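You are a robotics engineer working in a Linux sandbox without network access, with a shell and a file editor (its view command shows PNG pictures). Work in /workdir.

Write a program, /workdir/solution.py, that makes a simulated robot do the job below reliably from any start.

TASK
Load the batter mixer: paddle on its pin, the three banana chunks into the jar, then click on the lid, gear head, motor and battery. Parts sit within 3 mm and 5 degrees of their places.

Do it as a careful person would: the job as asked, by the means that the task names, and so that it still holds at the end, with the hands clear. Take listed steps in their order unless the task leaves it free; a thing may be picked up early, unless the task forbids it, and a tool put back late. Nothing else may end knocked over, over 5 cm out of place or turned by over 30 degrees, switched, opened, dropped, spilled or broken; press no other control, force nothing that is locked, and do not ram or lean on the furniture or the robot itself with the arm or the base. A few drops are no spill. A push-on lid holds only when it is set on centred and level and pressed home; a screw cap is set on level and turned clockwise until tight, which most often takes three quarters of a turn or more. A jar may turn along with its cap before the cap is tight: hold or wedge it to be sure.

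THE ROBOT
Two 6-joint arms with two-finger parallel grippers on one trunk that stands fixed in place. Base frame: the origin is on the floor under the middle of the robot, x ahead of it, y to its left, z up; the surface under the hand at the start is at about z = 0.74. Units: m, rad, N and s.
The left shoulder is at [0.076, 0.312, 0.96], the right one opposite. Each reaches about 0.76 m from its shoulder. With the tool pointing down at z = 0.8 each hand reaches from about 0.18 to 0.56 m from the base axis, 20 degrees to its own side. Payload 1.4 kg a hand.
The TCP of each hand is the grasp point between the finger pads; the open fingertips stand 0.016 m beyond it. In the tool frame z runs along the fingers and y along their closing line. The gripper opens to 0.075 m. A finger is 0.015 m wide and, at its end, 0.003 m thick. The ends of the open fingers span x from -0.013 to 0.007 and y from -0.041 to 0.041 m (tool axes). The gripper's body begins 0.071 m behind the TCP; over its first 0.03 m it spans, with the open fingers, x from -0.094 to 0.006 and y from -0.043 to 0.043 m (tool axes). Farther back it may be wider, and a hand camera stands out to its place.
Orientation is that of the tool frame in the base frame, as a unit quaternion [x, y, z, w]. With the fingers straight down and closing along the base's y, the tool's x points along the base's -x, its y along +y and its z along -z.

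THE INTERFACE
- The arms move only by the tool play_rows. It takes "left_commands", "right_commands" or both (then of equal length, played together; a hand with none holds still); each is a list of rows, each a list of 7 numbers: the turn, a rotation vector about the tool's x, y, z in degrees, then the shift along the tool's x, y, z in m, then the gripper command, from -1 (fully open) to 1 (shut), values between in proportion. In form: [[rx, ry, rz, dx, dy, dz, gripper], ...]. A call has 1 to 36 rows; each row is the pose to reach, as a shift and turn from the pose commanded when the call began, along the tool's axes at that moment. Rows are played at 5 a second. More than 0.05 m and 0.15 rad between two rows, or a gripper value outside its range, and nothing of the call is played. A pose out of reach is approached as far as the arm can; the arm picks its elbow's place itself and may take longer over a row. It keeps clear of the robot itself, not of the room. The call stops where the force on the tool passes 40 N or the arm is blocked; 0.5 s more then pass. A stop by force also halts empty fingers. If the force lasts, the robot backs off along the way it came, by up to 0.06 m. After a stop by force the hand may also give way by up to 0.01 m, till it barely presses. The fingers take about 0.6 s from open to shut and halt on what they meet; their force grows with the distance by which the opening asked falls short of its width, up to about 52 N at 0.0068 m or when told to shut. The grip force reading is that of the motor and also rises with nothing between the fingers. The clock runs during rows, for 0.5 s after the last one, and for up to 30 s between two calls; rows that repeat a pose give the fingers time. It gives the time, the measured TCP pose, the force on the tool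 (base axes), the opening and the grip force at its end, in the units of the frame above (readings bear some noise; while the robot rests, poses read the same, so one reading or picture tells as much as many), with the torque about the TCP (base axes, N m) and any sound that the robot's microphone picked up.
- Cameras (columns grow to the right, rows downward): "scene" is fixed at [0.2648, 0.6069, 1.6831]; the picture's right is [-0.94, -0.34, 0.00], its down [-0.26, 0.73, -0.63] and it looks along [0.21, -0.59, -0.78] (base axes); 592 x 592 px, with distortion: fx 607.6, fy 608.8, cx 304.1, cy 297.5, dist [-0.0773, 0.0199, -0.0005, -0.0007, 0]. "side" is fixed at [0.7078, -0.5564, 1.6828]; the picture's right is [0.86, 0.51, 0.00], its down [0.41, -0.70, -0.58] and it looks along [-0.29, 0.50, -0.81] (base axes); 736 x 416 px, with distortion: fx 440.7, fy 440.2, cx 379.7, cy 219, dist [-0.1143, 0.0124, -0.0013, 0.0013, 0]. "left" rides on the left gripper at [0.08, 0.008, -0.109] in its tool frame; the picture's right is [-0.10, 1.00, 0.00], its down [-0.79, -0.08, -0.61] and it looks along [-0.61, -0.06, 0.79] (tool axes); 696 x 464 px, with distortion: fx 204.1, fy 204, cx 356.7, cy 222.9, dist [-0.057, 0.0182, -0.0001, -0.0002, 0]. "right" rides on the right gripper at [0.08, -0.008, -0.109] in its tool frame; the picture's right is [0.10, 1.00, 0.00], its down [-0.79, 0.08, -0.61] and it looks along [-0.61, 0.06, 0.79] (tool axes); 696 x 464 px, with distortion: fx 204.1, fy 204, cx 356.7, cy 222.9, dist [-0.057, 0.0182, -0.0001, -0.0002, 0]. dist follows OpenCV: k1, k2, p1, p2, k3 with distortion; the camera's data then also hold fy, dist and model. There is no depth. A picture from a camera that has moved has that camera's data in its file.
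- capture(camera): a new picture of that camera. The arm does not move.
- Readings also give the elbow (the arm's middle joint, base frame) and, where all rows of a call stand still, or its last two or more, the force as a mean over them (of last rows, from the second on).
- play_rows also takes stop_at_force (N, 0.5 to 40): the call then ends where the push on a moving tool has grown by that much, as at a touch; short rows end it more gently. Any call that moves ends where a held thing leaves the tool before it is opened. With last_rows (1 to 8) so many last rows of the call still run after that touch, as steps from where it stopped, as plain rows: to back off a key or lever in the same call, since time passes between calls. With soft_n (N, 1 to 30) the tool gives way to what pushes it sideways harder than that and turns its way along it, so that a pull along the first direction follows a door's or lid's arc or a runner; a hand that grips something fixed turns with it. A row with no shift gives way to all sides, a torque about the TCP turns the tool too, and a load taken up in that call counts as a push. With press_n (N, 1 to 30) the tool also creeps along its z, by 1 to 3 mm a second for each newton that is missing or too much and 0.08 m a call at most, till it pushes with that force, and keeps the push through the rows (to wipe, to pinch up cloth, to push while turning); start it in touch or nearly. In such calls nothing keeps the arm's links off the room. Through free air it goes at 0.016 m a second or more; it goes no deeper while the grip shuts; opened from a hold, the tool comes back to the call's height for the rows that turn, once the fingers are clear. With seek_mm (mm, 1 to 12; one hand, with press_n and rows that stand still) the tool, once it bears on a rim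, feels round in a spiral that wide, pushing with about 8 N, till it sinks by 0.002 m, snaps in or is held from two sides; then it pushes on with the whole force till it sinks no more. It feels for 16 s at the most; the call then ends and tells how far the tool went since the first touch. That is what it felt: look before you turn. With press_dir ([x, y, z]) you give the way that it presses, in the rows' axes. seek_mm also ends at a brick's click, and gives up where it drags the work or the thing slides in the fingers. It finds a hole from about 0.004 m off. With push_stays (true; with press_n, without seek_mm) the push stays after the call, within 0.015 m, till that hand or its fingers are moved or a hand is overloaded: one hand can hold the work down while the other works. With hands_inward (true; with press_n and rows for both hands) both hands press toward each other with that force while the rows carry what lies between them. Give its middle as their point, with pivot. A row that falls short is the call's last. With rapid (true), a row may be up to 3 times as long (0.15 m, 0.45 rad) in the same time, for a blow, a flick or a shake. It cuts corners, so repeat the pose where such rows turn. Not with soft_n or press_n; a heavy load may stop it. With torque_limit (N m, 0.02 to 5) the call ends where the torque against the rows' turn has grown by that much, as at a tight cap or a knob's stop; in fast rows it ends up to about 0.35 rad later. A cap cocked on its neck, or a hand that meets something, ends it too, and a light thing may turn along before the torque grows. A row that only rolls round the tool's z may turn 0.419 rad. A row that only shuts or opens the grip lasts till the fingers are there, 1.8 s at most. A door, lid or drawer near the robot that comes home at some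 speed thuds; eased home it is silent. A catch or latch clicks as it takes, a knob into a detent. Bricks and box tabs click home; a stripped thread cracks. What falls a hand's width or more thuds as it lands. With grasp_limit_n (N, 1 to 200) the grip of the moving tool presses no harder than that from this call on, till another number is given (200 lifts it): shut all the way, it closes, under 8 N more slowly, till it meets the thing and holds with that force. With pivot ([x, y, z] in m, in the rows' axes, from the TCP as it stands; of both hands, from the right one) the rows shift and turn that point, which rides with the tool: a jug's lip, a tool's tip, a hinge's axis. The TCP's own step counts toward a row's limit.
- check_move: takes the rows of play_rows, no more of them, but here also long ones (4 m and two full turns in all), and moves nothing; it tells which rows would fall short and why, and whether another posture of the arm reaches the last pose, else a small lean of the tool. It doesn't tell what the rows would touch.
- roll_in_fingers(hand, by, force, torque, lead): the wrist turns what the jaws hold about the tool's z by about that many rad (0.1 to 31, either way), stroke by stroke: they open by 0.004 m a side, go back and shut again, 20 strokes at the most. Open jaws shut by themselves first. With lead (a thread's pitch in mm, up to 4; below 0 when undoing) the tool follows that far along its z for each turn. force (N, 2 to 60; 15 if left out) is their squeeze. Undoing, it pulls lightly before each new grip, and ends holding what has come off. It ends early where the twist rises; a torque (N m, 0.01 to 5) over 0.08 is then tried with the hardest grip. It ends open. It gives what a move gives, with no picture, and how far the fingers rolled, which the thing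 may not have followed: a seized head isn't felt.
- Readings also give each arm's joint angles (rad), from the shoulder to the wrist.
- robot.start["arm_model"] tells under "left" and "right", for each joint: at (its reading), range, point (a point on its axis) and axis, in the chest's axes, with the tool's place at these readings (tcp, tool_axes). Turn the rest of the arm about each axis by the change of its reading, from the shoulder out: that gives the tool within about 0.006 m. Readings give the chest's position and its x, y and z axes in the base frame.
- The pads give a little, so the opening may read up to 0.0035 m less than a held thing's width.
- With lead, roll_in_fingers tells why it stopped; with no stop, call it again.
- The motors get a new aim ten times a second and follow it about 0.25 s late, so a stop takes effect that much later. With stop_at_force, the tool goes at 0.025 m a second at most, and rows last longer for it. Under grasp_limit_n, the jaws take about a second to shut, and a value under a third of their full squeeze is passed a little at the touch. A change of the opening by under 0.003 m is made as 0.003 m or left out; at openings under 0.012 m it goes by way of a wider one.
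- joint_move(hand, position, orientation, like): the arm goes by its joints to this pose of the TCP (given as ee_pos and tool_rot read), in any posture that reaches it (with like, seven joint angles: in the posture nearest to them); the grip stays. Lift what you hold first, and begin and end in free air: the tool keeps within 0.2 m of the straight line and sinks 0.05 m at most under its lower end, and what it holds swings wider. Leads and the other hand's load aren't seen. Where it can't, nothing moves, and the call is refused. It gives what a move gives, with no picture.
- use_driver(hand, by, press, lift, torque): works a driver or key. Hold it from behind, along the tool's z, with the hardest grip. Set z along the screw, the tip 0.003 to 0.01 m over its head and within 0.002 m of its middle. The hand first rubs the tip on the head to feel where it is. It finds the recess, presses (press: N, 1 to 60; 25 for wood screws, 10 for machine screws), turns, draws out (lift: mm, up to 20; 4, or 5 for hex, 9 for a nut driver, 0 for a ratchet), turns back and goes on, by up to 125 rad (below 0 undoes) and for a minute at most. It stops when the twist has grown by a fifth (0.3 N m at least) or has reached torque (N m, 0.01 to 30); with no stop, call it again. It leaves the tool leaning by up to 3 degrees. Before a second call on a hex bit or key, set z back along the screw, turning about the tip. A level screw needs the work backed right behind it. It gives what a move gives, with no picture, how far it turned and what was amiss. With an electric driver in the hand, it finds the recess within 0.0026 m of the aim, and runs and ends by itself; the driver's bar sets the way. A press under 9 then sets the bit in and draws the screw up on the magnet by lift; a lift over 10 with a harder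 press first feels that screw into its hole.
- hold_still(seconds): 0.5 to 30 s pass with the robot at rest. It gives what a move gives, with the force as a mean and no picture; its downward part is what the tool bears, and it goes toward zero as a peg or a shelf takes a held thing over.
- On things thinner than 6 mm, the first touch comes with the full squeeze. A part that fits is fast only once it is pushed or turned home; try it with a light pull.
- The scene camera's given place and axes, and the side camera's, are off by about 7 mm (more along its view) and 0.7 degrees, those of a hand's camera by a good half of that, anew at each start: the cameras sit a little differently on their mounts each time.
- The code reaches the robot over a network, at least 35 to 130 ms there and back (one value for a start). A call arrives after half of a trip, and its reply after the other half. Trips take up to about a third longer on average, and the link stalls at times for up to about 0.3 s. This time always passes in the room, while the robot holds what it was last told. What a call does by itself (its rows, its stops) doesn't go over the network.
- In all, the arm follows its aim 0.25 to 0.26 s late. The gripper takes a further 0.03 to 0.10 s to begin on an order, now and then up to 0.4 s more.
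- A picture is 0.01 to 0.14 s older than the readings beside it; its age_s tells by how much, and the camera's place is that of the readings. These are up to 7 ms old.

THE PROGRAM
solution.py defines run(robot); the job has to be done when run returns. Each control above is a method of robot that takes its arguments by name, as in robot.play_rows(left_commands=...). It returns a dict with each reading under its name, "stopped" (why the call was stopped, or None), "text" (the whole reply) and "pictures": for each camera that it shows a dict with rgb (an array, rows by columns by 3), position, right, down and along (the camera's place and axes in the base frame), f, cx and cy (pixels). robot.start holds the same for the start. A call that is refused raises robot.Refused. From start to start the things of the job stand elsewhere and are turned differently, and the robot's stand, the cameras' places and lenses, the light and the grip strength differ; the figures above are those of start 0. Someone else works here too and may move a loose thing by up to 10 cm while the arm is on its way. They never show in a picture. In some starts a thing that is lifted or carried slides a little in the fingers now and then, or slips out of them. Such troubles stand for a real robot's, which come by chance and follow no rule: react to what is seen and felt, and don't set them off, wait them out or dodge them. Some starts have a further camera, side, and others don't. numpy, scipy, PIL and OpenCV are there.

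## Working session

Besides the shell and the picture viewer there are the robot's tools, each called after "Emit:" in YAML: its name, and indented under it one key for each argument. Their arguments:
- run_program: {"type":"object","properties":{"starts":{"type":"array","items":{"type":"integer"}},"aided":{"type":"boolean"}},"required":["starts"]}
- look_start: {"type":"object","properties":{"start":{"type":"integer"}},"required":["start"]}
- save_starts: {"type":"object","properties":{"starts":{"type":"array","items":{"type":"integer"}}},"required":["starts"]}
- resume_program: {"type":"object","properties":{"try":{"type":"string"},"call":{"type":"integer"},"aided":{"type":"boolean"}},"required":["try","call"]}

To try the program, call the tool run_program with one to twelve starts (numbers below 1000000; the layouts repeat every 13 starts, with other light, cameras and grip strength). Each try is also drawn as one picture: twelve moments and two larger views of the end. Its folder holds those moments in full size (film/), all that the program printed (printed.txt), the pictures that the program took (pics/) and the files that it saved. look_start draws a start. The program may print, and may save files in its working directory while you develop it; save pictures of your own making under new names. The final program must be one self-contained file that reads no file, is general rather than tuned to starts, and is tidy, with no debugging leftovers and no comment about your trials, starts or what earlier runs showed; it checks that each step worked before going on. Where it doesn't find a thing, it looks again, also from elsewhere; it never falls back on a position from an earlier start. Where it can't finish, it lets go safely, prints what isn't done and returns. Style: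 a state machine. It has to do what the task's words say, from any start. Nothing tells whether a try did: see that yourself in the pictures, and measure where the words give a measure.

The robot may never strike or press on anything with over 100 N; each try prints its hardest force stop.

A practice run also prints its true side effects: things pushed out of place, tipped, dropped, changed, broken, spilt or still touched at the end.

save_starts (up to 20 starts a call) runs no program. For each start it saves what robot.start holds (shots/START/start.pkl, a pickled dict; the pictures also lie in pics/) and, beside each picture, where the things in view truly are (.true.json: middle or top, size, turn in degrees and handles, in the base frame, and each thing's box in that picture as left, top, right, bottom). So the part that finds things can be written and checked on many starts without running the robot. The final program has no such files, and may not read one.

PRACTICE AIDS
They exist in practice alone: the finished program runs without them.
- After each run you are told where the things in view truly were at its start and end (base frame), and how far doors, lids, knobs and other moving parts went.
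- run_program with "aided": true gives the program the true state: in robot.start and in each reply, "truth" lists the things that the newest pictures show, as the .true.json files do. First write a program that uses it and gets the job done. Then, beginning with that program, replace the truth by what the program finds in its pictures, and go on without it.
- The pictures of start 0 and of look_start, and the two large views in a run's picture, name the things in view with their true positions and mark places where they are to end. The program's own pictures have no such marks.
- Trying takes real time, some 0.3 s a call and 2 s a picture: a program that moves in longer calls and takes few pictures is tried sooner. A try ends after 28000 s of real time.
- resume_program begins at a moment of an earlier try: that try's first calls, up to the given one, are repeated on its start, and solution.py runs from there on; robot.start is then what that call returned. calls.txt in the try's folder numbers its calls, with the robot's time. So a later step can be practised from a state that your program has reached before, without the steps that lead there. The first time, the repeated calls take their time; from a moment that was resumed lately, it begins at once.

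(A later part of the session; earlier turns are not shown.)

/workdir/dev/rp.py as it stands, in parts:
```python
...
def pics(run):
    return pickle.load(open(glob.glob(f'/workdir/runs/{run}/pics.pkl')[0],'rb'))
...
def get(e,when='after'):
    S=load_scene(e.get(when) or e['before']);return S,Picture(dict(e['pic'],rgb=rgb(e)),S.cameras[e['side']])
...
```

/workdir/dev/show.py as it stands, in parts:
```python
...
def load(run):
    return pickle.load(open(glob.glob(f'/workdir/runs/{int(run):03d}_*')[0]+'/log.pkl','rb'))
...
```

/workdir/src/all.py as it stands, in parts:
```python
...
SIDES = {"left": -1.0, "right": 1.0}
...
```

```bash
cd /workdir; cat src/p3_vision.py
```

```text
# ---------------------------------------------------------------- pictures

def square(span, stride):
    """Offsets on a square grid."""
    count = int(span / stride)
    return np.mgrid[-count:count + 1, -count:count + 1].reshape(2, -1).T * stride


class Picture:
    """One camera picture, prepared for finding edges and paints in it."""

    def __init__(self, data, frame):
        self.frame = frame
        self.focal = np.array([data["f"], data.get("fy", data["f"])])
        self.centre = np.array([data["cx"], data["cy"]])
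        self.lens = np.array(data.get("dist", np.zeros(5)), float)
        rgb = np.asarray(data["rgb"], np.float32)[..., :3]
        self.size = np.array(rgb.shape[1::-1])
        self.light = cv2.GaussianBlur((rgb / 255) ** 2.2, (0, 0), 0.5)
        self.smooth = cv2.GaussianBlur(rgb, (0, 0), 0.7)
        self.paints = self.find_paints()
        gx, gy = [cv2.Sobel(self.smooth, -1, *axes) / 8 for axes in ((1, 0), (0, 1))]
        xx, xy, yy = [cv2.GaussianBlur((a * b).sum(axis=2), (0, 0), 1.0) for a, b in ((gx, gx), (gx, gy), (gy, gy))]
        self.grain = np.dstack([xx - yy, 2 * xy]) / (xx + yy + 25)[..., None]

    def find_paints(self):
        """For each paint a measure that is about 0 on the wood in view and 1 or more on that paint."""
        red, green, blue = np.log(cv2.GaussianBlur(self.smooth, (0, 0), 0.6) + 6).transpose(2, 0, 1)
        a, b = red - green, green - blue
        wood = (a > 0.06) & (a < 0.34) & (b > 0.16) & (green > 4.1)
        if wood.sum() < 2000:
            wood = green > 0
        bright = green - np.percentile(green[wood], 70)
        ruddy, tint = a - 0.3 * np.clip(b, 0, 1), a + b + 0.45 * bright
        ruddy, tint = ruddy - np.median(ruddy[wood]), tint - np.median(tint[wood])
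        maps = np.ones(a.shape + (7,), np.float32)
        maps[..., TEAL] = np.minimum((0.08 - a) / 0.22, (b + 0.1) / 0.08)
        maps[..., ORANGE] = np.minimum(ruddy / 0.09, (bright + 1.6) / 0.4)
        maps[..., DARK] = (-0.3 - bright) / 0.55
        maps[..., WHITE] = np.minimum(np.minimum(-tint / 0.18, (a + 0.22) / 0.12), (bright + 1.1) / 0.4)
        maps[..., BANANA] = np.minimum(np.minimum(-ruddy / 0.05, (a + 0.14) / 0.1), np.minimum(b - 0.04, (bright + 1.2) / 4) / 0.1)
        maps[..., BLUE] = np.minimum((0.16 - b) / 0.16, (bright + 1.3) / 0.4)
        return np.clip(maps, -0.5, 1.8)

    def project(self, points):
        """Pixels of points given in the camera's frame; what lies behind or far aside goes off the picture."""
        depth = np.maximum(points[..., 2], 0.01)
        x, y = np.clip(points[..., 0] / depth, -3, 3), np.clip(points[..., 1] / depth, -3, 3)
        k1, k2, p1, p2, k3 = self.lens
        r2 = x * x + y * y
        bent = np.minimum(r2, 1.6 * np.sum((self.size / 2 / self.focal) ** 2))
        gain = 1 + bent * (k1 + bent * (k2 + bent * k3))
        pixels = np.stack([x * gain + 2 * p1 * x * y + p2 * (r2 + 2 * x * x),
                           y * gain + p1 * (r2 + 2 * y * y) + 2 * p2 * x * y], axis=-1) * self.focal + self.centre
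        return np.where(points[..., 2:] > 0.02, pixels, -1000.0)

    def contains(self, pixels, margin=3):
        return ((pixels > margin) & (pixels < self.size - 1 - margin)).all(axis=-1)

    @staticmethod
    def sample(image, pixels, way=cv2.INTER_LINEAR):
        return cv2.remap(image, pixels.astype(np.float32), None, way, borderMode=cv2.BORDER_REPLICATE)

    def paint_at(self, pixels, paints):
        index = np.clip(np.round(pixels).astype(int), 0, self.size - 1)
        return self.paints[index[..., 1], index[..., 0], paints]

    def paint_fit(self, pixels, normals, paints):
        """Near 1 where the right paint lies just inside an edge and ends there."""
        inside, outside = self.paint_at(pixels - 2 * normals, paints), self.paint_at(pixels + 2 * normals, paints)
        return np.where(paints == ANY, 0.8, np.clip(0.5 + 1.5 * (inside - outside), 0, 1) * np.clip(0.45 + inside, 0.1, 1))

    def match(self, places, normals, paints):
        """For each row of places that an outline's points may have, how well the picture agrees."""
        facing = np.column_stack([normals[:, 0] ** 2 - normals[:, 1] ** 2, 2 * normals[:, 0] * normals[:, 1]])
        edge = np.maximum((self.sample(self.grain, places) * facing).sum(axis=2), -0.2)
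        return (edge * (0.1 + self.paint_fit(places, normals, paints)) * self.contains(places)).mean(axis=1)

    def best_shift(self, trace, reach, passed_over):
        """The shift in pixels that best lays a traced outline on the picture, once some better ones are passed over."""
        pick = trace.few(120)

        def best_of(shifts):
            scores = self.match(trace.pixels[pick] + shifts[:, None], trace.normals[pick], trace.paints[pick])
            return shifts[np.argmax(scores * (1 - 0.15 * ((shifts / max(reach, 4)) ** 2).sum(axis=1)))]

        shifts = square(reach + 2 * passed_over, max(1.5, reach / 20))
        for _ in range(passed_over):
            shifts = shifts[np.linalg.norm(shifts - best_of(shifts), axis=1) > 3.5]
        return best_of(best_of(shifts) + square(2 - passed_over, 1))

    def find_edges(self, trace, reach):
        """For each traced point, how far out along its normal the edge lies, and how sure that is."""
        offsets = np.arange(-np.ceil(reach) - 2, np.ceil(reach) + 2.1, 0.5)
        normals = trace.normals[:, None]
        places = trace.pixels[:, None] + offsets[:, None] * normals
        along = normals[..., ::-1] * [1, -1]
        light = sum(self.sample(self.light, places + k * along, cv2.INTER_CUBIC) for k in (-1, 0, 1))
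        smooth = sum(self.sample(self.smooth, places + k * along) for k in (-1, 1)) / 2
        slope = np.linalg.norm(light[:, 4:-2] - light[:, 2:-4], axis=2)
        before, peak, after = slope[:, :-2], slope[:, 1:-1], slope[:, 2:]
        contrast = np.linalg.norm(smooth[:, 6:-2] - smooth[:, 2:-6], axis=2)
        offsets, places = offsets[4:-4], places[:, 4:-4]
        paint = 0.1 + self.paint_fit(places, normals, trace.paints[:, None])
        merit = ((peak >= before) & (peak > after)) * np.sqrt(np.clip(contrast - 4, 0, 60)) * paint
        chosen = np.arange(len(merit)), np.argmax(merit * np.exp(-0.5 * (offsets / reach / 0.8) ** 2), axis=1)
        refined = 0.25 * (before - after)[chosen] / np.minimum((before - 2 * peak + after)[chosen], -1e-9)
        sure = (merit[chosen] > 0) * np.clip((contrast[chosen] - 5) / 12, 0, 1) * np.minimum(1.25 * paint[chosen], 1)
        return offsets[chosen[1]] + np.clip(refined, -0.25, 0.25), sure


class Trace:
    """Where a shape's edges should show in a picture, and how a shift or turn of the shape moves them."""

    def __init__(self, picture, shape, T, screens=(), spacing=2.5):
        camera = picture.frame.pose()
        eye, to_camera = camera[:3, 3], inverse(camera)
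        self.scale = picture.focal[0] / max(np.linalg.norm(T[:3, 3] - eye), 0.1)
        own_eye = apply(inverse(T), eye)
        outline = shape.outline(own_eye, spacing / self.scale)
        keep = np.flatnonzero(~shape.hides(outline.points, own_eye))
        whole = max(len(keep), 1)
        points = apply(T, outline.points)
        keep = keep[picture.contains(picture.project(apply(to_camera, points[keep])), 5)]
        for screen, place in screens:
            keep = keep[~screen.hides(apply(place, points[keep]), apply(place, eye))]
        points = self.points = points[keep]
        self.share, self.paints = len(keep) / whole, outline.paints[keep]
        self.pixels = picture.project(apply(to_camera, points))
        self.motion = np.stack([picture.project(apply(to_camera, points + 1e-5 * e)) - self.pixels for e in np.eye(3)], 2) / 1e-5
        tangents = np.einsum("nij,nj->ni", self.motion, outline.tangents[keep] @ T[:3, :3].T)
        inwards = np.einsum("nij,nj->ni", self.motion, outline.inwards[keep] @ T[:3, :3].T)
        normals = unit(tangents)[:, ::-1] * [1, -1]
        self.normals = np.where(((normals * inwards).sum(axis=1) > 0)[:, None], -normals, normals)
        pull = np.einsum("ni,nij->nj", self.normals, self.motion)
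        self.rows = np.hstack([pull, np.cross(points - T[:3, 3], pull)])

    def few(self, count):
        return np.linspace(0, len(self.pixels) - 1, min(len(self.pixels), count)).astype(int)

    def usable(self):
        return len(self.pixels) >= (16 if self.share > 0.25 else 70)


# ---------------------------------------------------------------- what is where

SIGHT, TRACKED = 0.52, 0.3


class Frame:
    """A pose relative to a parent frame; its six errors are a block of the world's state."""

    def __init__(self, parent, local):
        self.parent, self.local = parent, local

    def pose(self):
        return self.local if self.parent is None else self.parent.pose() @ self.local

    def lineage(self):
        return [self] + (self.parent.lineage() if self.parent else [])

    def effect(self, point):
        """Shift of a point and turn, in base axes, for each of the six errors."""
        T = self.pose()
        effect = np.kron(np.eye(2), T[:3, :3])
        effect[:3, 3:] = np.cross(T[:3, :3].T, point - T[:3, 3]).T
        return effect

    def correct(self, start, errors):
        self.local = start @ pose(turn(errors[3:]), errors[:3])


class ToolFrame(Frame):
    """The true pose of a tool: the joints as read, plus an unknown offset on each."""

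    def __init__(self, side, joints):
        super().__init__(None, np.zeros(6))
        self.side, self.joints = side, joints

    def true_joints(self):
        return self.joints + self.local

    def pose(self):
        return forward(self.side, self.true_joints())

    def effect(self, point):
        return jacobian(self.side, self.true_joints(), point)

    def correct(self, start, errors):
        self.local = start + errors


class Thing(Frame):
    def __init__(self, kind, local, shape=None):
        super().__init__(None, local)
        self.kind, self.shape = kind, shape or kind.shape

    def middle(self):
        return apply(self.pose(), UP * self.shape.height / 2)


class Estimate:
    """A Kalman filter over the poses of the tools, cameras and things, fed with edges."""

    def __init__(self):
        self.frames, self.covariance = [], np.zeros((0, 0))

    def block(self, frame):
        first = 6 * self.frames.index(frame)
        return slice(first, first + 6)

    def add(self, frame):
        self.frames.append(frame)
        self.covariance = np.pad(self.covariance, (0, 6))
        return frame

    def remove(self, frame):
        for axis in (0, 1):
            self.covariance = np.delete(self.covariance, self.block(frame), axis)
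        self.frames.remove(frame)

    def save(self):
        return list(self.frames), [frame.local for frame in self.frames], self.covariance.copy()

    def restore(self, saved):
        self.frames, self.covariance = list(saved[0]), saved[2].copy()
        for frame, local in zip(self.frames, saved[1]):
            frame.local = local

    def widen(self, frame, spread):
        self.covariance[self.block(frame), self.block(frame)] += np.diag(np.square(spread))

    def loosen(self, frame, shift, tilt, about=None, axes=np.eye(3)):
        """Add doubt about a frame: shifts along and turns round the given axes, about a point."""
        about = frame.pose()[:3, 3] if about is None else about
        spread = np.concatenate([np.broadcast_to(shift, 3), np.broadcast_to(tilt, 3)])
        root = np.linalg.solve(frame.effect(about), np.kron(np.eye(2), axes) * spread)
        self.covariance[self.block(frame), self.block(frame)] += root @ root.T

    def sensitivity(self, frame, other, point):
        """How the state's errors move a frame relative to another (None: the base)."""
        matrix = np.zeros((6, len(self.covariance)))
        for sign, end in ((1, frame), (-1, other)):
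            for link in end.lineage() if end else []:
                matrix[:, self.block(link)] += sign * link.effect(point)
        return matrix

    def attach(self, frame, parent):
        """Let a frame ride on another parent from now on."""
        T = frame.pose()
        change = np.eye(len(self.covariance))
        change[self.block(frame)] = np.linalg.solve(frame.effect(T[:3, 3]), self.sensitivity(frame, parent, T[:3, 3]))
        self.covariance = change @ self.covariance @ change.T
        frame.parent, frame.local = parent, T if parent is None else inverse(parent.pose()) @ T

    def fit(self, picture, frame, shape, screens=(), enough=0.5, passed_over=0):
        """Fit a shape to a picture. Returns the share of its edges found, or None if it is not in view.

        The state takes the fit up only if that share is enough. Where a thing is only being followed,
        its white faces may show against white.
        """
        saved, errors = self.save(), np.zeros(len(self.covariance))
        floor = np.diag(np.square([0.08 * MM] * 3 + [0.2 * DEG] * 3))
        quality = 0
        for reach in (None, 6, 4, 3, 2, 1.5, 1.5):
            T = frame.pose()
            trace = Trace(picture, shape, T, screens)
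            if not trace.usable():
                self.restore(saved)
                return None if reach is None else 0
            if enough <= TRACKED:
                trace.paints[trace.paints == WHITE] = ANY
            link = self.sensitivity(frame, picture.frame, T[:3, 3])
            prior, done = link @ self.covariance @ link.T, link @ errors
            doubt = np.sqrt(np.einsum("ni,ij,nj->n", trace.rows, prior, trace.rows).max())
            if reach is None:
                offsets = trace.normals @ picture.best_shift(trace, np.clip(3 * doubt, 3, 60), passed_over)
                sure, tolerance = np.full(len(offsets), min(1, 5 / len(offsets))), 1000
            else:
                reach = min(reach, 1.5 + 3 * doubt)
                offsets, sure = picture.find_edges(trace, reach)
                tolerance = 0.45 * reach
            rows = np.column_stack([trace.rows, trace.paints != ANY])
            misfit = offsets
            for _ in range(4):
                weights = sure / (1 + (misfit / tolerance) ** 2) ** 2 / (0.25 * max(reach or 4, 2)) ** 2
                normal, drive = rows.T @ (rows * weights[:, None]), rows.T @ (weights * offsets)
                bias = normal[6, :6] / (normal[6, 6] + 0.2 ** -2)
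                damping = np.linalg.inv(np.eye(6) + (normal[:6, :6] - np.outer(bias, normal[6, :6])) @ floor)
                weight = damping @ (normal[:6, :6] - np.outer(bias, normal[6, :6]))
                gain = np.linalg.inv(np.eye(6) + weight @ prior)
                pull = gain @ (damping @ (drive[:6] - bias * drive[6]) + weight @ done)
                misfit = offsets - trace.rows @ (prior @ pull - done)
            spread = self.covariance @ link.T
            errors = spread @ pull
            for each, start in zip(self.frames, saved[1]):
                each.correct(start, errors[self.block(each)])
            quality = np.mean(sure * np.exp(-0.5 * (misfit / 0.7) ** 2))
        surprise = pull @ prior @ pull
        quality /= max(1, (surprise / 25) ** 0.25)
        if quality < enough:
            self.restore(saved)
        else:
            self.covariance = self.covariance - spread @ gain @ weight @ spread.T
            self.covariance = (self.covariance + self.covariance.T) / 2
        return quality


def within(point, radius):
    return lambda grid: np.linalg.norm(grid - point[:2], axis=-1) < radius


def resting_turns(kind, fallen):
    """Ways in which a thing may lie, as (turn, height of its patch over the surface)."""
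    height, radius = kind.patch[0], kind.shape.radius
    ways = [(rz(a), height) for a in np.arange(8 if kind is PADDLE else 1) * 22.5 * DEG]
    if kind in (JAR, SAUCER):
        return ways
    if kind in (GEAR, BATTERY) or fallen:
        ways += [(rz(a) @ ry(25 * DEG), height) for a in np.arange(6) * 60 * DEG]
    if kind in (MOTOR, BATTERY) or (fallen and kind is not LID):
        ways += [(rz(a) @ ry(90 * DEG) @ rz(90 * DEG), kind.grip_radius) for a in np.arange(20) * 18 * DEG]
    if fallen and radius > kind.shape.height / 2:
        ways += [(rx(np.pi), kind.shape.height - height)]
    return ways


def propose(picture, kind, shape, screens, allowed, fallen):
    """Poses at which a kind of thing may be in a picture, the likeliest first."""
    cell = 4 * MM
    grid = np.mgrid[0.15:0.8:cell, -0.75:0.75:cell].transpose(1, 2, 0)
    level, (_, inner, outer) = BOARD_TOP - 3 * MM, kind.patch
    radii = np.hypot(*np.mgrid[-24:25, -24:25]) * cell
    patch, round_it = (radii >= inner) & (radii <= outer), (radii > outer + 14 * MM) & (radii < outer + 30 * MM)
    kernel = patch / patch.sum() - round_it / round_it.sum()
    paint = np.clip(picture.paints[..., kind.paint], 0, 1.4)
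    to_camera, eye = inverse(picture.frame.pose()), picture.frame.pose()[:3, 3]
    ways, found = resting_turns(kind, fallen), []

    def slide(T):
        score = 0
        for span, coarse in ((24 * MM + outer / 2, 2.4), (6 * MM, 1.2)):
            trace = Trace(picture, shape, T, screens, spacing=3)
            if len(trace.pixels) < 12:
                return 0, T
            pick = trace.few(70)
            shifts = np.pad(square(span, max(coarse / trace.scale, span / 18)), ((0, 0), (0, 1)))
            places = picture.project(apply(to_camera, trace.points[pick] + shifts[:, None]))
            scores = picture.match(places, trace.normals[pick], trace.paints[pick])
            T, score = shifted(T, shifts[np.argmax(scores)]), scores.max()
            if score < 0.2:
                break
        return (score - 0.2) * np.sqrt(len(trace.pixels)), T

    for height in sorted({height for _, height in ways}):
        places = np.dstack([grid, np.full(grid.shape[:2], level + height)])
        pixels = picture.project(apply(to_camera, places))
        response = cv2.filter2D(picture.sample(paint, pixels), -1, kernel) * (picture.contains(pixels) & allowed(grid))
        peaks = (response >= cv2.dilate(response, np.ones((11, 11)))) & (response > 0.08)
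        seeds = places[peaks][np.argsort(-response[peaks])]
        for screen, place in screens:
            seeds = seeds[~screen.hides(apply(place, seeds + UP * 0.01), apply(place, eye))]
        turns = [R for R, each in ways if each == height]
        for seed in seeds[:4 if kind.paint in (TEAL, ORANGE) else 12]:
            tried = [slide(pose(R, seed - R[:, 2] * kind.patch[0])) for R in turns]
            found += sorted(tried, key=lambda each: -each[0])[:4]
    found = [T for score, T in sorted(found, key=lambda each: -each[0]) if score > 0 and allowed(T[:2, 3])]
    return [T for i, T in enumerate(found) if not any(abs((T - other) * [0.02, 0.02, 0.02, 1]).max() < 0.003 for other in found[:i])]


class Scene(Estimate):
    """The two tools with their cameras, the board, and the things found so far."""

    def __init__(self, joints):
        super().__init__()
        self.tools = {side: self.add(ToolFrame(side, joints[side])) for side in SIDES}
        self.cameras = {side: self.add(Frame(self.tools[side], camera_mount(side))) for side in SIDES}
        self.widths = dict.fromkeys(SIDES, OPENING)
        self.board, self.mixer = None, JAR.shape
        for side in SIDES:
            self.widen(self.tools[side], np.array([1, 1.2, 1.2, 1.8, 1.5, 1.8]) * DEG)
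            self.loosen(self.cameras[side], 2.5 * MM, 0.45 * DEG)

    def things(self, kind=None):
        return [frame for frame in self.frames if isinstance(frame, Thing) and kind in (None, frame.kind)]

    def one(self, kind):
        return next(iter(self.things(kind)), None)

    def shape_of(self, kind):
        return self.mixer if kind is JAR else kind.shape

    def join(self, part):
        """Make a fitted part a piece of the jar's shape; of the paddle only the shaft, as it is free to turn."""
        self.remove(part)
        shape = part.shape.first if part.kind is PADDLE else part.shape
        self.mixer = self.one(JAR).shape = Joined(self.mixer, shape, pose(p=UP * part.kind.seat))

    def move(self, side, joints, width):
        """Take up new joint readings; play in the gears and sag make the offsets less certain."""
        tool = self.tools[side]
        travel = abs(joints - tool.joints)
        self.widen(tool, np.minimum(0.5 * travel, 0.15 * DEG) + np.sqrt(travel.max()) * 0.4 * DEG)
        tool.joints, self.widths[side] = joints, width

    def arm_blocks(self, side):
        return arm_blocks(side, self.tools[side].true_joints(), self.widths[side])

    def screens(self, picture, but=None):
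        """All that may stand between a camera and a thing."""
        screens = [(thing.shape, thing.pose()) for thing in self.things() if thing is not but and thing.kind is not SAUCER]
        for side in SIDES:
            screens += self.arm_blocks(side)[:6 if picture.frame is self.cameras[side] else None]
        return [(shape, inverse(T)) for shape, T in screens]

    def align_camera(self, picture, side):
        return self.fit(picture, self.tools[side], finger_edges(self.widths[side]), enough=0.6)

    def refit(self, picture, thing, enough=None):
        """Fit a known thing to a picture. Returns how well it shows: 0 if not well enough, None if it is out of view."""
        enough, screens, saved = enough or thing.kind.enough, self.screens(picture, thing), self.save()
        quality = self.fit(picture, thing, thing.shape, screens, enough)
        if quality is not None and quality < 0.7:
            first = self.save()
            self.restore(saved)
            second = self.fit(picture, thing, thing.shape, screens, enough, passed_over=1)
            if second > quality + 0.06:
                quality = second
            else:
                self.restore(first)
        return quality and quality * (quality >= enough)

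    def over_board(self, point):
        """How far a point lies inside the board's outline; below zero outside."""
        return 1 if self.board is None else (BOARD_SIZE - abs(apply(inverse(self.board), point)[:2])).min()

    def set_down(self, kind, T):
        """Add a thing near a pose, resting on the surface there."""
        thing = self.add(Thing(kind, T, self.shape_of(kind)))
        inside, slope = self.over_board(thing.middle()), angle_between(T[:3, 2], UP)
        leans = 10 * DEG < slope < 70 * DEG
        level = BOARD_TOP if inside > 0 else TABLE_TOP
        level += 5 * MM * (kind is CHUNK and inside > 0)
        doubt = 7 * MM if leans or abs(inside) < 20 * MM else 3 * MM if kind is CHUNK else 0.7 * MM
        thing.local = lifted(T, level - apply(T, kind.shape.skin)[:, 2].min())
        tilt = 12 * DEG if leans else 0.5 * DEG if slope < 10 * DEG and kind is not CHUNK else 1.5 * DEG
        self.loosen(thing, [15 * MM, 15 * MM, doubt], [tilt, tilt, 12 * DEG], thing.middle())
        return thing

    def find(self, pictures, kind, allowed, fallen=False, guesses=()):
        """Search pictures for one more thing of a kind, and add the likeliest."""
        others = [thing for thing in self.things() if thing.parent is None and thing.kind not in (SAUCER, PEG)]
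        saved, fits, shape = self.save(), [], self.shape_of(kind)
        for picture in pictures:
            screens, eye = self.screens(picture), picture.frame.pose()[:2, 3]
            screens += [(JAR_FILLING, inverse(jar.pose())) for jar in self.things(JAR) if kind is CHUNK]

            def vacant(grid):
                free = allowed(grid) & (np.linalg.norm(grid - eye, axis=-1) < SIGHT)
                for other in others:
                    size = min(other.shape.radius, other.kind.patch[2] + 5 * MM)
                    free = free & (np.linalg.norm(grid - other.middle()[:2], axis=-1) > size + 0.5 * kind.patch[2])
                return free

            places = [*guesses, *propose(picture, kind, shape, screens, vacant, fallen)[:8]]
            places += [T @ pose(rx(np.pi), UP * 2 * kind.patch[0]) for T in places[:3] if abs(T[2, 2]) < 0.2]
            for rank, T in enumerate(places):
                thing = self.set_down(kind, T)
                quality = self.fit(picture, thing, shape, screens, kind.enough) or 0
                if quality >= kind.enough:
                    evidence = (quality - 0.3) * len(Trace(picture, shape, thing.pose(), screens).pixels)
                    fits.append((evidence * (1.15 if rank < len(guesses) else 1.05 if T[2, 2] > 0.99 else 1), self.save()))
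                self.restore(saved)
        if not fits:
            return None
        self.restore(max(fits, key=lambda each: each[0])[1])
        return self.frames[-1]

    def find_again(self, pictures, thing, fallen=False):
        """Look for a thing anew where it was, then round there. What is found takes its place; else all stays as it is."""
        saved, T, middle = self.save(), thing.pose(), thing.middle()
        self.remove(thing)
        found = (self.find(pictures, thing.kind, within(middle, 30 * MM), fallen, [T])
                 or self.find(pictures, thing.kind, within(middle, 130 * MM), fallen))
        if not found:
            self.restore(saved)
        return found

    def find_board(self, pictures):
        """Find the board as the rectangle that is lighter than the table round it."""
        flanks = np.array([(x * BOARD_SIZE[0], y, 0, x, 0, 0) for x in (1, -1) for y in np.linspace(-0.3, 0.3, 40)])
        ends = np.array([(x, y * BOARD_SIZE[1], 0, 0, y, 0) for y in (1, -1) for x in np.linspace(-0.09, 0.09, 20)])
        views = [(inverse(picture.frame.pose()), picture) for picture in pictures]

        def score(edge, x, y, heading):
            probes = np.array([-6, -14, -24, 6, 14, 24])[:, None, None] * MM
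            points, total = apply(pose(rz(heading), (x, y, BOARD_TOP)), edge[:, :3] + probes * edge[:, 3:]), 0
            for to_camera, picture in views:
                pixels = picture.project(apply(to_camera, points))
                light = np.log(picture.sample(picture.smooth, pixels)[..., 1] + 6)
                wood = (picture.paint_at(pixels[:3], WHITE) < 0.6) & picture.contains(pixels).all(axis=0)
                total += (np.tanh((light[:3] - light[3:]) / 0.25) * wood * (light[3:] > light[:3] - 1)).sum()
            return total

        best = np.array([0.53, 0.0, 0.0])
        for edge, spans in ((flanks, (0.12, 0, 0.1)), (ends, (0, 0.22, 0)), (flanks, (0.012, 0, 0.012)), (ends, (0, 0.012, 0))):
            grid = [np.linspace(-span, span, 31 if span > 0.05 else 9) if span else [0] for span in spans]
            best = max((best + each for each in itertools.product(*grid)), key=lambda each: score(edge, *each))
        self.board = pose(rz(best[2]), (*best[:2], BOARD_TOP))
```

```bash
cd /workdir; cat dev/debug.py; ls runs/034_start24 | head -50; sed -n 215,240p runs/034_start24/log.txt | cut -c1-220
```

```text
# ======== debug
import pickle, time, os, sys, traceback
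np.set_printoptions(precision=1, suppress=True, linewidth=170)
KINDS={k.name:k for k in (JAR,SAUCER,PADDLE,CHUNK,LID,GEAR,MOTOR,BATTERY,PEG)}
TRUE={'mixer jar':JAR,'mixing paddle':PADDLE,'banana chunk':CHUNK,'splash lid':LID,'gear head':GEAR,'motor unit':MOTOR,'battery pack':BATTERY,'banana saucer':SAUCER}
class Dbg: calls=[];n=0;pics=[];job=None;log=None;truth=[];t0=time.time();quiet=0;t=0;state=''
def depth(m): return 1+depth(m.first) if isinstance(m,Joined) else 0
def dump_scene(S):
    return dict(frames=[(type(f).__name__,getattr(f,'side',None) or (f.kind.name if isinstance(f,Thing) else None),S.frames.index(f.parent) if f.parent in S.frames else None,f.local.copy(),getattr(f,'joints',None),{k:v for k,v in vars(f).items() if isinstance(v,(int,float,bool))}) for f in S.frames],cov=S.covariance.copy(),widths=dict(S.widths),board=S.board,depth=depth(S.mixer))
def load_scene(d,S=None):
    S=S or Scene(PARKED);del S.frames[4:]
    for i,(tp,name,par,local,joints,more) in enumerate(d['frames']):
        if i>=4: S.frames.append(Thing(KINDS[name],local))
        S.frames[i].local=local;vars(S.frames[i]).update(more)
        if joints is not None: S.frames[i].joints=joints
    for f,e in zip(S.frames,d['frames']): f.parent=None if e[2] is None else S.frames[e[2]]
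    S.mixer=JAR.shape
    for k in (PADDLE,LID,GEAR,MOTOR,BATTERY)[:d.get('depth',0)]: S.mixer=Joined(S.mixer,k.shape.first if k is PADDLE else k.shape,pose(p=UP*k.seat))
    if S.one(JAR): S.one(JAR).shape=S.mixer
    S.covariance=d['cov'].copy();S.widths=dict(d['widths']);S.board=d['board'];return S
def L(*a):
    if Dbg.log: print(*a,file=Dbg.log,flush=True)
def wrap(cls,name,after):
    f=getattr(cls,name)
    def g(self,*a,**k):
        r=f(self,*a,**k);after(self,r,*a,**k);return r
    setattr(cls,name,g)
def held_note():
    j=Dbg.job
    if j and j.thing and j.jar and j.thing in j.scene.frames and j.thing.kind is not CHUNK and j.thing.parent is not None:
        o=(inverse(j.seat())@j.thing.pose())[:3,3];t=j.offset()[2]
        if np.hypot(*o[:2])<.03: return f'off {np.array2string(j.jar.pose()[:3,:3]@o*1000,precision=2)} tilt {t/DEG:.1f}'
    return ''
def close_pics(S):
    for e in Dbg.pics[-4:]: e.setdefault('after',dump_scene(S))
_call=Body.call
def call(self,control,**k):
    close_pics(self.scene) if control!='capture' else 0;Dbg.n+=1;r=_call(self,control,**k);Dbg.t=r['time'];Dbg.last=r;Dbg.calls.append(dict(n=Dbg.n,state=Dbg.state,k=k,r={a:b for a,b in r.items() if a not in('pictures','truth')},q={s:self.scene.tools[s].joints.copy() for s in SIDES},off={s:self.scene.tools[s].local.copy() for s in SIDES},before={s:self.arms[s].aim for s in SIDES},weight={s:self.arms[s].weight for s in SIDES}))
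    if control=='capture': return r
    h=k.get('hand') or [s for s in SIDES if s+'_commands' in k][0] if control!='hold_still' else 'left'
    extra=[l for l in r['text'].split('\n') if not l.startswith(('left_','right_','time','chest','truth','left joints','right joints'))]
    if Dbg.state in VERBOSE or extra: L(f"   #{Dbg.n} {h[0]} n{len(k.get(h+'_commands',()))} F{np.array(r[h+'_force'])} w{r[h+'_grip_width']*1000:.1f} g{r[h+'_grip_force']}",held_note(),' | '.join(extra)[:200])
    return r
Body.call=call
def picture(self,side):
    Dbg.n+=1;r=self.robot.capture(camera=side);d=r['pictures'][side];Dbg.truth=r.get('truth') or []
    Dbg.pics.append(dict(n=Dbg.n,side=side,state=Dbg.state,pic={k:v for k,v in d.items() if k!='rgb'},png=cv2.imencode('.png',np.asarray(d['rgb']))[1],before=dump_scene(self.scene),truth=Dbg.truth))
    j=Dbg.job;tn=''
    if j.thing and j.thing.kind is not CHUNK:
        a=[t for t in Dbg.truth if TRUE.get(t['name']) is j.thing.kind];b=[t for t in Dbg.truth if t['name']=='mixer jar']
        if a and b and np.linalg.norm(np.array(a[0]['centre'][:2])-b[0]['centre'][:2])<.03: tn=f"TRUE d{(np.array(a[0]['centre'])-b[0]['centre'])[:2]*1000} foot{(a[0]['foot_top_z'][0]-b[0]['foot_top_z'][0])*1000:.0f} tilt{a[0]['tilt']} jar{b[0]['centre']}"
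    L(f'  pic{len(Dbg.pics)-1} #{Dbg.n} {side}',tn);return Picture(d,self.scene.cameras[side])
Body.picture=picture
def err(t):
    c=[x for x in Dbg.truth if TRUE.get(x['name']) is t.kind]
    if not c: return ''
    x=min(c,key=lambda x:np.linalg.norm(t.middle()-x['centre']));return f"e{(t.middle()-x['centre'])*1000} tl{angle_between(t.pose()[:3,2],UP)/DEG:.0f}/{x['tilt']}"
def on_fit(self,r,picture,frame,shape,*a,**k):
    Dbg.q=r
    if isinstance(frame,Thing): frame.q=r or 0.0
wrap(Estimate,'fit',on_fit)
wrap(Scene,'refit',lambda s,r,p,t,*a,**k: r is not None and not Dbg.quiet and (t.parent or t is Dbg.job.thing or t.kind is JAR or not r) and L(f'     {t.kind.name} {"ok" if r else "FAIL"} {Dbg.q:.2f}',err(t) if t.parent is None else '',held_note() if t is Dbg.job.thing else ''))
def on_find(s,r,p,k,*a,**kw):
    L('     find',k.name,r and f'{r.q:.2f} {err(r)}')
wrap(Scene,'find',on_find)
wrap(Scene,'find_board',lambda s,r,p:L('     board',np.round(s.board[:2,3],3).tolist(),round(np.arctan2(s.board[1,0],s.board[0,0])/DEG,1),[(t['centre'],t['yaw']) for t in Dbg.truth if 'board' in t['name']]))
def on_pick(s,r,*a):
    if r: G=r.grasp;L(f'     pick {r.side} c{r.cost:.1f} th{np.arctan2(-G[2,0],-G[2,2])/DEG:.0f} sk{np.arcsin(G[2,1])/DEG:.0f} h{G[2,3]*1000:.0f} staged={r.staged} q{solve_joints(r.side,s.thing.pose()@G)/DEG}')
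    else: L('     pick none')
wrap(Planner,'pick',on_pick)
_hold=Job.check_hold
def check_hold(self,*a):
    Dbg.quiet=1;b=self.thing.local;T=None
    try: res=_hold(self,*a)
    finally: Dbg.quiet=0
    t=self.thing;S=self.scene;sv=S.save();q=S.fit(a[0],t,t.shape,S.screens(a[0],t),9);S.restore(sv)
    L(f'     hold q{q:.2f} slid {np.linalg.norm((t.local@inverse(b))[:3,3])*1000:.1f}mm {angle_between(b[:3,2],t.local[:3,2])/DEG:.1f}deg w{self.arm.width*1000:.1f}',held_note());return res
Job.check_hold=check_hold
_settle=Arm.settle
def settle(self,goal,point,tol):
    n=Dbg.n;_settle(self,goal,point,tol);L(f'     settle {Dbg.n-n} calls',jacobian(self.side,goal,point)[:3]@(goal-self.joints)*1000,'lag',(self.aim-self.tool.joints-self.bend(self.joints,UP*self.weight))/DEG)
Arm.settle=settle
def on_contents(s,r,p):
    if getattr(Dbg,'cont',None) is not None and Dbg.job.thing not in s.scene.frames:
        c=r-Dbg.cont;c=abs(c-np.median(c));L('     contents',[round(float(np.mean(c>t)),3) for t in (.05,.1,.15,.2)],'in view',round(np.mean(r>0),2))
    Dbg.cont=r
wrap(Job,'jar_contents',on_contents)
def state(name):
    f=getattr(Job,name)
    def g(self):
        Dbg.state=name;L(f'== {name} {self.steps[0].name if self.steps else ""} #{Dbg.n} t={Dbg.t:.0f} real={time.time()-Dbg.t0:.0f}')
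        if name in SAVE_AT:
            d={k:v for k,v in vars(self).items() if k not in('body','scene','arms','thing','arm','steps','pick','survey','fallen','phantoms','handle')}
            pickle.dump(dict(n=Dbg.n,state=name,scene=dump_scene(self.scene),vars=d,steps=[k.name for k in self.steps],fallen=[k.name for k in self.fallen],pick=self.pick and tuple(self.pick),handle=self.handle and tuple(self.handle),thing=self.scene.frames.index(self.thing) if self.thing in self.scene.frames else None,arm=self.arm and self.arm.side,arms={s:{k:v for k,v in vars(a).items() if k not in('body','tool')} for s,a in self.arms.items()}),open(f'state{Dbg.n}_{name}.pkl','wb'))
        if STOP(self,name): return None
        try: return f(self)
        except Setback as e: L('  !! ',e);raise
    g.__name__=name;setattr(Job,name,g)
SAVE_AT=('choose','carry','insert','recover','stage');VERBOSE=('insert','press','release','stage','make_room','regrip');RESUME=None;STOP=lambda job,name:False
for n in 'survey choose approach grasp carry stage drop make_room align aim insert press regrip release inspect recover finish give_up'.split(): state(n)
def run(robot):
    Dbg.log=open('log.txt','w');Dbg.pics=[];Dbg.calls=[];Dbg.n=0;Dbg.t0=time.time();job=Dbg.job=Job(robot)
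    if RESUME:
        d=pickle.load(open(RESUME,'rb'));load_scene(d['scene'],job.scene);vars(job).update(d['vars']);job.steps=[KINDS[k] for k in d['steps']];Dbg.n=d['n'];job.fallen={KINDS[k] for k in d.get('fallen',())}
        job.pick=d['pick'] and Pick(*d['pick']);job.handle=d.get('handle') and Pick(*d['handle']);job.thing=d['thing'] and job.scene.frames[d['thing']];job.arm=d['arm'] and job.arms[d['arm']]
        for s,v in d['arms'].items(): vars(job.arms[s]).update(v)
        job.survey=getattr(job,d['state'])
    try: job.run()
    except Exception: L(traceback.format_exc());print(traceback.format_exc()[-500:])
    finally: close_pics(job.scene);pickle.dump(Dbg.calls,open('calls.pkl','wb'));pickle.dump(Dbg.pics,open('pics.pkl','wb'));print('left to do',len(job.steps),'calls',Dbg.n,'real %.0f'%(time.time()-Dbg.t0))
calls.pkl
calls.txt
film
film.png
log.txt
pics
pics.pkl
printed.txt
solution.py
state100_carry.pkl
state112_choose.pkl
state126_recover.pkl
state131_choose.pkl
state134_recover.pkl
state138_choose.pkl
state143_recover.pkl
state147_choose.pkl
state165_carry.pkl
state16_carry.pkl
state187_choose.pkl
state197_carry.pkl
state212_insert.pkl
state230_choose.pkl
state243_carry.pkl
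state272_insert.pkl
state289_insert.pkl
state307_choose.pkl
state320_carry.pkl
state320_stage.pkl
state339_carry.pkl
state381_insert.pkl
state38_insert.pkl
state397_choose.pkl
state408_carry.pkl
state438_insert.pkl
state457_choose.pkl
state55_choose.pkl
state6_choose.pkl
state72_carry.pkl
state80_choose.pkl
  pic49 #167 left 
  pic50 #168 right 
     hold q0.48 slid 0.6mm 1.1deg w24.1 
     jar ok 0.57 e[ 7.1 -2.9  9.6] tl0/0 
     jar ok 0.64 e[ 6.5 -2.2  9.6] tl0/0 
     settle 2 calls [ 0.5 -0.9  2.5] lag [-0.   0.1  0.8 -1.2 -0.  -0. ]
     settle 12 calls [-2.6  0.7 -4.7] lag [ 0.   0.1  0.2  5.   0.2 -0. ]
  pic51 #187 right 
     contents [0.481, 0.302, 0.194, 0.113] in view 1.0
== choose lid #187 t=289 real=511
== approach lid #187 t=289 real=511
     pick right c0.1 th45 sk-0 h30 staged=False q[  2.7  26.8 133.1 -24.6  91.7   2. ]
  pic52 #192 right 
     jar ok 0.65 e[ 6.4 -2.3  9.6] tl0/0 
     find lid 0.85 e[ 5.4 -0.6 -0.8] tl0/0
     pick right c0.1 th45 sk0 h30 staged=False q[  2.7  27.2 132.9 -24.8  92.    2.4]
== grasp lid #192 t=299 real=522
     settle 0 calls [-0.4 -0.   0.1] lag [ 0.4  1.1 -1.1 -0.8  0.7  0.5]
  pic53 #194 right 
     lid ok 0.82 e[ 5.3 -0.6 -0.8] tl0/0 
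  pic54 #197 right 
     hold q0.77 slid 0.6mm 0.6deg w38.9 
== carry lid #197 t=306 real=536
== align lid #198 t=313 real=548
  pic55 #199 right TRUE d[ 1. -2.] foot139 tilt1 jar[0.582, -0.118, 0.804]
  pic56 #200 left TRUE d[ 1. -2.] foot138 tilt1 jar[0.582, -0.118, 0.804]
```

```bash
cd /workdir; cat dev/rp.py; cat dev/r2.py; cat dev/mk.sh; sed -n 115,170p runs/034_start24/calls.txt | cut -c1-200
```

```text
from lib import *
src=open('/workdir/dev/debug.py').read();exec(src[:src.index('def L(*a)')])
def pics(run):
    return pickle.load(open(glob.glob(f'/workdir/runs/{run}/pics.pkl')[0],'rb'))
def rgb(e): return cv2.imdecode(e['png'],1)
def get(e,when='after'):
    S=load_scene(e.get(when) or e['before']);return S,Picture(dict(e['pic'],rgb=rgb(e)),S.cameras[e['side']])
def drawn(e,sc=1,box=None,when='after',dots=True):
    S,p=get(e,when);tr=[Trace(p,t.shape,t.pose(),S.screens(p,t),4) for t in S.things() if t.kind is not PEG] if dots else []
    im=overlay(rgb(e),tr,sc,box)
    if S.board is not None and box is None:
        u=p.project(apply(inverse(p.frame.pose())@S.board,[(x*.12,y,0) for x in(1,-1) for y in np.linspace(-.43,.43,30)]+[(x,y*.43,0) for y in(1,-1) for x in np.linspace(-.12,.12,12)]))
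        for v in u: cv2.circle(im,tuple((v*sc).astype(int).tolist()),1,(0,0,255),-1)
    return cv2.rotate(im,cv2.ROTATE_180)
if __name__=='__main__':
    a=sys.argv;ims=[];lab=[];sc=float(os.environ.get('SC',1));box=eval(os.environ.get('BOX','None'))
    for spec in a[1:]:
        run,idx=spec.split(':');P=pics(run)
        for i in eval('['+idx+']'): ims.append(drawn(P[i],sc,box,os.environ.get('WHEN','after'),not os.environ.get('RAW')));lab.append(f"{run} {i} {P[i]['state']} {P[i]['side']}")
    sheet(ims,cols=int(os.environ.get('COLS',2)),labels=lab)
from rp import *
for d in sys.argv[1:]:
  for f in sorted(glob.glob(f'/workdir/runs/{d}_*/pics.pkl')):
    P=pickle.load(open(f,'rb'));last={}
    for i,e in enumerate(P):
        S=e['before'];held=[x[1] for x in S['frames'] if x[0]=='Thing' and x[2] is not None]
        for t in e['truth']:
            k=TRUE.get(t['name'])
            if k in(None,CHUNK): continue
            c=np.array(t['centre'])
            if k.name in held or c[2]>.82: last.pop(k,None);continue
            if k in last and np.linalg.norm(c-last[k])>.008: print(f.split('/')[3],i,e['state'],k.name,(last[k]*1000).round(),'->',(c*1000).round())
            last[k]=c
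#!/bin/bash
# usage: mk.sh [python lines appended]
cd /workdir; cat src/p[0-9]*.py dev/debug.py > solution.py; for a in "$@"; do echo "$a" >> solution.py; done; python3 -m py_compile solution.py
115 177.9 s capture
116 181.3 s play_rows
117 182.4 s play_rows
118 183.4 s play_rows
119 184.4 s play_rows
120 185.5 s play_rows
121 185.6 s capture
122 186.8 s play_rows
123 187.8 s play_rows
124 187.9 s capture
125 189.1 s play_rows
126 190.2 s play_rows
127 191.0 s joint_move
128 193.9 s play_rows
129 196.9 s play_rows
130 197.1 s capture
131 197.3 s capture
132 199.0 s play_rows
133 201.7 s play_rows
134 201.8 s capture
135 203.7 s play_rows
136 206.3 s play_rows
137 206.5 s capture
138 206.7 s capture
139 211.7 s play_rows
140 216.6 s play_rows
141 216.7 s capture
142 220.4 s play_rows
143 220.6 s capture
144 223.5 s play_rows
145 228.4 s play_rows
146 228.6 s capture
147 228.7 s capture
148 231.2 s play_rows
149 236.1 s play_rows
150 236.2 s capture
151 238.3 s play_rows
152 241.4 s play_rows
153 241.6 s capture
154 245.1 s play_rows
155 245.2 s capture
156 246.4 s play_rows
157 247.4 s play_rows
158 248.8 s play_rows
159 249.8 s play_rows
160 251.2 s play_rows
161 253.1 s play_rows
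162 253.9 s joint_move
163 254.9 s play_rows
164 256.7 s play_rows
165 256.9 s capture
166 265.7 s play_rows
167 265.8 s capture
168 266.0 s capture
169 269.1 s play_rows
170 270.2 s play_rows
```

```bash
cd /workdir/dev; cat > c1.py <<'E'
from rp import *
run=sys.argv[1];a,b=int(sys.argv[2]),int(sys.argv[3])
C=pickle.load(open(f'/workdir/runs/{run}/calls.pkl','rb'))
for c in C:
    if a<=c['n']<=b:
        k=c['k'];h=k.get('hand') or [s for s in SIDES if s+'_commands' in k][0];r=c['r']
        g=k.get(h+'_commands',[[0]*7])[-1][6]
        print(c['n'],c['state'],h,len(k.get(h+'_commands',())),'ask %.1f'%((1-g)/2*75),'w%.1f'%(r[h+'_grip_width']*1000),'g',r[h+'_grip_force'],'F',r[h+'_force'],'p',np.round(np.array(r[h+'_ee_pos'])*1000,1),(r['stopped'] or '')[:50])
P=pics(run)
for i,e in enumerate(P):
    if a<=e['n']<=b: print(i,e['n'],e['side'],[(np.round(np.array(t['centre'])*1000).tolist(),t['tilt']) for t in e['truth'] if 'chunk' in t['name']])
E
OMP_NUM_THREADS=1 python3 c1.py 034_start24 115 190; OMP_NUM_THREADS=1 python3 rp.py 034_start24:35,36,38,42,47,48
```

```text
116 grasp left 11 ask 48.0 w48.4 g 0.1 F [-5.2, 0.7, 2.5] p [527.6 242.9 781.6] 
117 grasp left 2 ask 48.0 w48.4 g 0.0 F [0.5, 1.1, 0.3] p [529.  243.1 782.7] 
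118 grasp left 2 ask 48.0 w48.4 g 0.1 F [0.0, -0.6, -0.2] p [531.1 243.  784. ] 
119 grasp left 2 ask 48.0 w48.4 g 0.1 F [0.6, -0.2, 1.1] p [530.8 242.4 783.7] 
120 grasp left 2 ask 48.0 w48.4 g 0.1 F [-1.5, 0.4, 0.1] p [529.  242.3 782.5] 
122 grasp left 2 ask 48.0 w48.4 g 0.0 F [-1.7, 0.4, 2.7] p [528.8 241.  779.8] 
123 grasp left 2 ask 48.0 w48.4 g 0.1 F [0.4, -0.8, -0.8] p [531.  240.9 780.9] 
125 grasp left 1 ask 32.0 w32.5 g 0.2 F [1.0, -0.5, 1.0] p [531.9 241.3 781.5] 
126 grasp left 1 ask 26.9 w26.6 g 0.0 F [1.1, -0.7, 0.3] p [532.2 241.3 781.7] stopped in row 1 (left hand): the held thing left 
127 recover left 0 ask 37.5 w26.6 g 0.2 F [-0.4, 0.0, 0.4] p [532.2 241.3 781.7] 
128 recover left 11 ask 26.9 w26.6 g 0.0 F [4.0, -1.2, -2.4] p [504.3 246.7 820.1] 
129 recover left 12 ask 26.9 w26.6 g 0.0 F [-1.4, 0.0, -2.1] p [377.8 298.  963.5] 
132 approach left 1 ask 48.0 w47.6 g 0.1 F [-0.7, -0.6, -2.7] p [377.2 298.1 963.8] 
133 approach left 10 ask 48.0 w47.6 g 0.1 F [-3.8, 2.1, 1.8] p [495.4 245.2 844.3] 
135 recover left 4 ask 48.0 w47.6 g 0.1 F [-0.6, -0.2, 0.3] p [495.8 245.  844.7] 
136 recover left 10 ask 48.0 w47.6 g 0.0 F [1.9, -1.5, 0.1] p [377.7 297.8 963.2] 
139 approach left 1 ask 48.0 w47.6 g 0.0 F [2.5, -0.5, 1.0] p [376.8 298.  962.8] 
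140 approach left 21 ask 48.0 w47.6 g 0.0 F [-7.8, -4.4, -0.2] p [486.3 280.  845.5] 
142 grasp left 11 ask 48.0 w47.6 g 0.1 F [-0.6, 0.4, 2.0] p [474.3 244.7 785.1] 
144 recover left 11 ask 48.0 w47.6 g 0.1 F [-0.6, -0.6, -2.6] p [477.9 265.  826.4] 
145 recover left 21 ask 48.0 w47.6 g 0.0 F [4.4, 0.9, 2.5] p [373.2 300.8 960.9] 
148 approach left 1 ask 48.0 w47.6 g 0.1 F [3.8, 1.0, 1.7] p [373.  301.  960.9] 
149 approach left 21 ask 48.0 w47.6 g 0.1 F [-9.8, -3.1, 0.0] p [488.9 278.4 850.2] 
151 approach left 1 ask 48.0 w47.6 g 0.0 F [-9.2, -2.5, 0.9] p [488.9 278.3 850.5] 
152 approach left 12 ask 48.0 w47.6 g 0.0 F [6.2, -0.4, -1.6] p [465.5 244.5 852.3] 
154 grasp left 10 ask 48.0 w47.6 g 0.1 F [-0.1, 1.3, 1.5] p [479.2 244.6 781.2] 
156 grasp left 1 ask 32.0 w31.6 g 0.1 F [1.4, 0.1, 2.7] p [479.7 244.7 779.4] 
157 grasp left 1 ask 27.0 w26.6 g 0.8 F [-1.3, 1.2, 2.1] p [479.7 244.7 779.3] 
158 grasp left 1 ask 30.6 w30.5 g 0.1 F [-0.5, 1.6, 1.1] p [479.6 244.6 779.2] 
159 grasp left 1 ask 25.9 w25.8 g 1.6 F [-1.6, 1.9, 1.8] p [479.5 244.6 779.1] 
160 grasp left 1 ask 29.5 w30.0 g 0.0 F [-1.0, 1.5, 1.7] p [479.4 244.5 779. ] 
161 grasp left 1 ask 24.4 w24.1 g 7.7 F [0.4, 0.6, 0.5] p [479.7 244.8 779.2] stopped in row 1 (left hand): the held thing left 
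162 grasp left 0 ask 37.5 w24.1 g 7.8 F [-1.3, 0.4, 0.7] p [479.7 245.  779.3] 
163 grasp left 1 ask 24.4 w24.1 g 7.2 F [1.3, 1.3, 3.5] p [479.5 244.5 779. ] 
164 grasp left 6 ask 24.4 w24.1 g 8.3 F [-1.9, 0.5, -2.9] p [476.8 245.  808.1] 
166 drop left 28 ask 24.4 w24.1 g 6.9 F [-6.5, 4.3, -0.3] p [560.8 -81.  928.4] 
169 drop left 8 ask 24.4 w24.1 g 7.6 F [0.5, -1.3, 2.3] p [565.7 -82.1 904. ] 
170 drop left 2 ask 24.4 w24.1 g 7.4 F [1.4, -2.2, 1.7] p [565.2 -81.8 903.3] 
171 drop left 2 ask 24.4 w24.1 g 7.8 F [4.3, -2.5, 0.9] p [564.2 -80.9 897. ] 
172 drop left 6 ask 24.4 w24.1 g 7.4 F [1.7, -1.5, 2.2] p [565.3 -83.  870.4] 
173 drop left 2 ask 24.4 w24.1 g 7.7 F [3.2, -2.5, 1.1] p [566.5 -83.1 870.2] 
174 drop left 2 ask 24.4 w24.1 g 7.2 F [3.7, -2.9, 2.1] p [566.3 -83.6 869.9] 
175 drop left 2 ask 24.4 w24.1 g 7.5 F [0.1, 0.1, -0.1] p [566.2 -84.  870. ] 
176 drop left 2 ask 24.4 w24.1 g 7.4 F [1.1, -0.4, -0.5] p [566.6 -83.2 870. ] 
177 drop left 2 ask 24.4 w24.1 g 7.6 F [-0.1, 0.8, 0.1] p [565.2 -84.8 869.9] 
178 drop left 2 ask 24.4 w24.1 g 7.0 F [3.6, -3.3, 1.4] p [566.4 -83.7 870. ] 
179 drop left 2 ask 24.4 w24.1 g 7.5 F [1.0, -0.9, 0.3] p [567.1 -83.1 869.8] 
180 drop left 2 ask 24.4 w24.1 g 7.4 F [0.7, -0.1, -0.6] p [566.7 -83.5 869.7] 
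181 drop left 2 ask 24.4 w24.1 g 7.6 F [1.1, -0.3, 0.3] p [566.5 -83.6 869.7] 
182 drop left 2 ask 24.4 w24.1 g 7.1 F [0.5, -0.8, -0.6] p [566.5 -83.4 869.6] 
183 drop left 2 ask 24.4 w24.1 g 6.7 F [0.9, -1.2, -0.1] p [566.9 -82.6 869.6] 
184 drop left 2 ask 24.4 w24.1 g 7.7 F [1.5, -2.0, -0.9] p [566.9 -82.3 869.6] 
185 drop left 1 ask 36.0 w36.1 g 0.0 F [-0.4, -0.8, -0.2] p [563.1 -80.1 865. ] 
186 drop left 9 ask 36.0 w36.1 g 0.2 F [-2.1, 1.2, -2.7] p [563.8 -80.1 918.8] 
188 approach left 17 ask 36.0 w36.1 g 0.0 F [4.5, -0.6, 1.9] p [379.9 300.3 963.4] 
189 approach right 0 ask 37.5 w35.8 g 0.1 F [-0.4, 0.4, -0.2] p [ 379.2 -304.3  965.4] 
190 approach right 1 ask 60.0 w59.9 g 0.2 F [-0.3, 0.6, -0.1] p [ 379.2 -304.3  965.4] 
33 115 left [([592.0, -147.0, 798.0], 23), ([554.0, -126.0, 794.0], 90), ([527.0, 243.0, 772.0], 0)]
34 121 left [([592.0, -147.0, 798.0], 23), ([554.0, -126.0, 794.0], 90), ([527.0, 243.0, 772.0], 0)]
35 124 left [([592.0, -147.0, 798.0], 23), ([554.0, -126.0, 794.0], 90), ([527.0, 243.0, 772.0], 0)]
36 130 left [([592.0, -147.0, 798.0], 23), ([554.0, -126.0, 794.0], 90), ([527.0, 242.0, 772.0], 0)]
37 131 right [([592.0, -147.0, 798.0], 23), ([554.0, -126.0, 794.0], 90), ([527.0, 242.0, 772.0], 0)]
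38 134 left [([592.0, -147.0, 798.0], 23), ([554.0, -126.0, 794.0], 90), ([474.0, 243.0, 772.0], 0)]
39 137 left [([592.0, -147.0, 798.0], 23), ([554.0, -126.0, 794.0], 90), ([474.0, 243.0, 772.0], 0)]
40 138 right [([592.0, -147.0, 798.0], 23), ([554.0, -126.0, 794.0], 90), ([474.0, 243.0, 772.0], 0)]
41 141 left [([592.0, -147.0, 798.0], 23), ([554.0, -126.0, 794.0], 90), ([474.0, 243.0, 772.0], 0)]
42 143 left [([592.0, -147.0, 798.0], 23), ([554.0, -126.0, 794.0], 90), ([474.0, 243.0, 772.0], 0)]
43 146 left [([592.0, -147.0, 798.0], 23), ([554.0, -126.0, 794.0], 90), ([474.0, 243.0, 772.0], 0)]
44 147 right [([592.0, -147.0, 798.0], 23), ([554.0, -126.0, 794.0], 90), ([474.0, 243.0, 772.0], 0)]
45 150 left [([592.0, -147.0, 798.0], 23), ([554.0, -126.0, 794.0], 90), ([474.0, 243.0, 772.0], 0)]
46 153 left [([592.0, -147.0, 798.0], 23), ([554.0, -126.0, 794.0], 90), ([474.0, 243.0, 772.0], 0)]
47 155 left [([592.0, -147.0, 798.0], 23), ([554.0, -126.0, 794.0], 90), ([474.0, 243.0, 772.0], 0)]
48 165 left [([592.0, -147.0, 798.0], 23), ([554.0, -126.0, 794.0], 90), ([472.0, 242.0, 801.0], 1)]
49 167 left [([592.0, -147.0, 798.0], 23), ([554.0, -126.0, 794.0], 90), ([559.0, -80.0, 920.0], 46)]
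50 168 right [([592.0, -147.0, 798.0], 23), ([554.0, -126.0, 794.0], 90), ([560.0, -81.0, 920.0], 46)]
51 187 right [([593.0, -143.0, 793.0], 0), ([555.0, -128.0, 794.0], 90), ([577.0, -90.0, 793.0], 0)]
```

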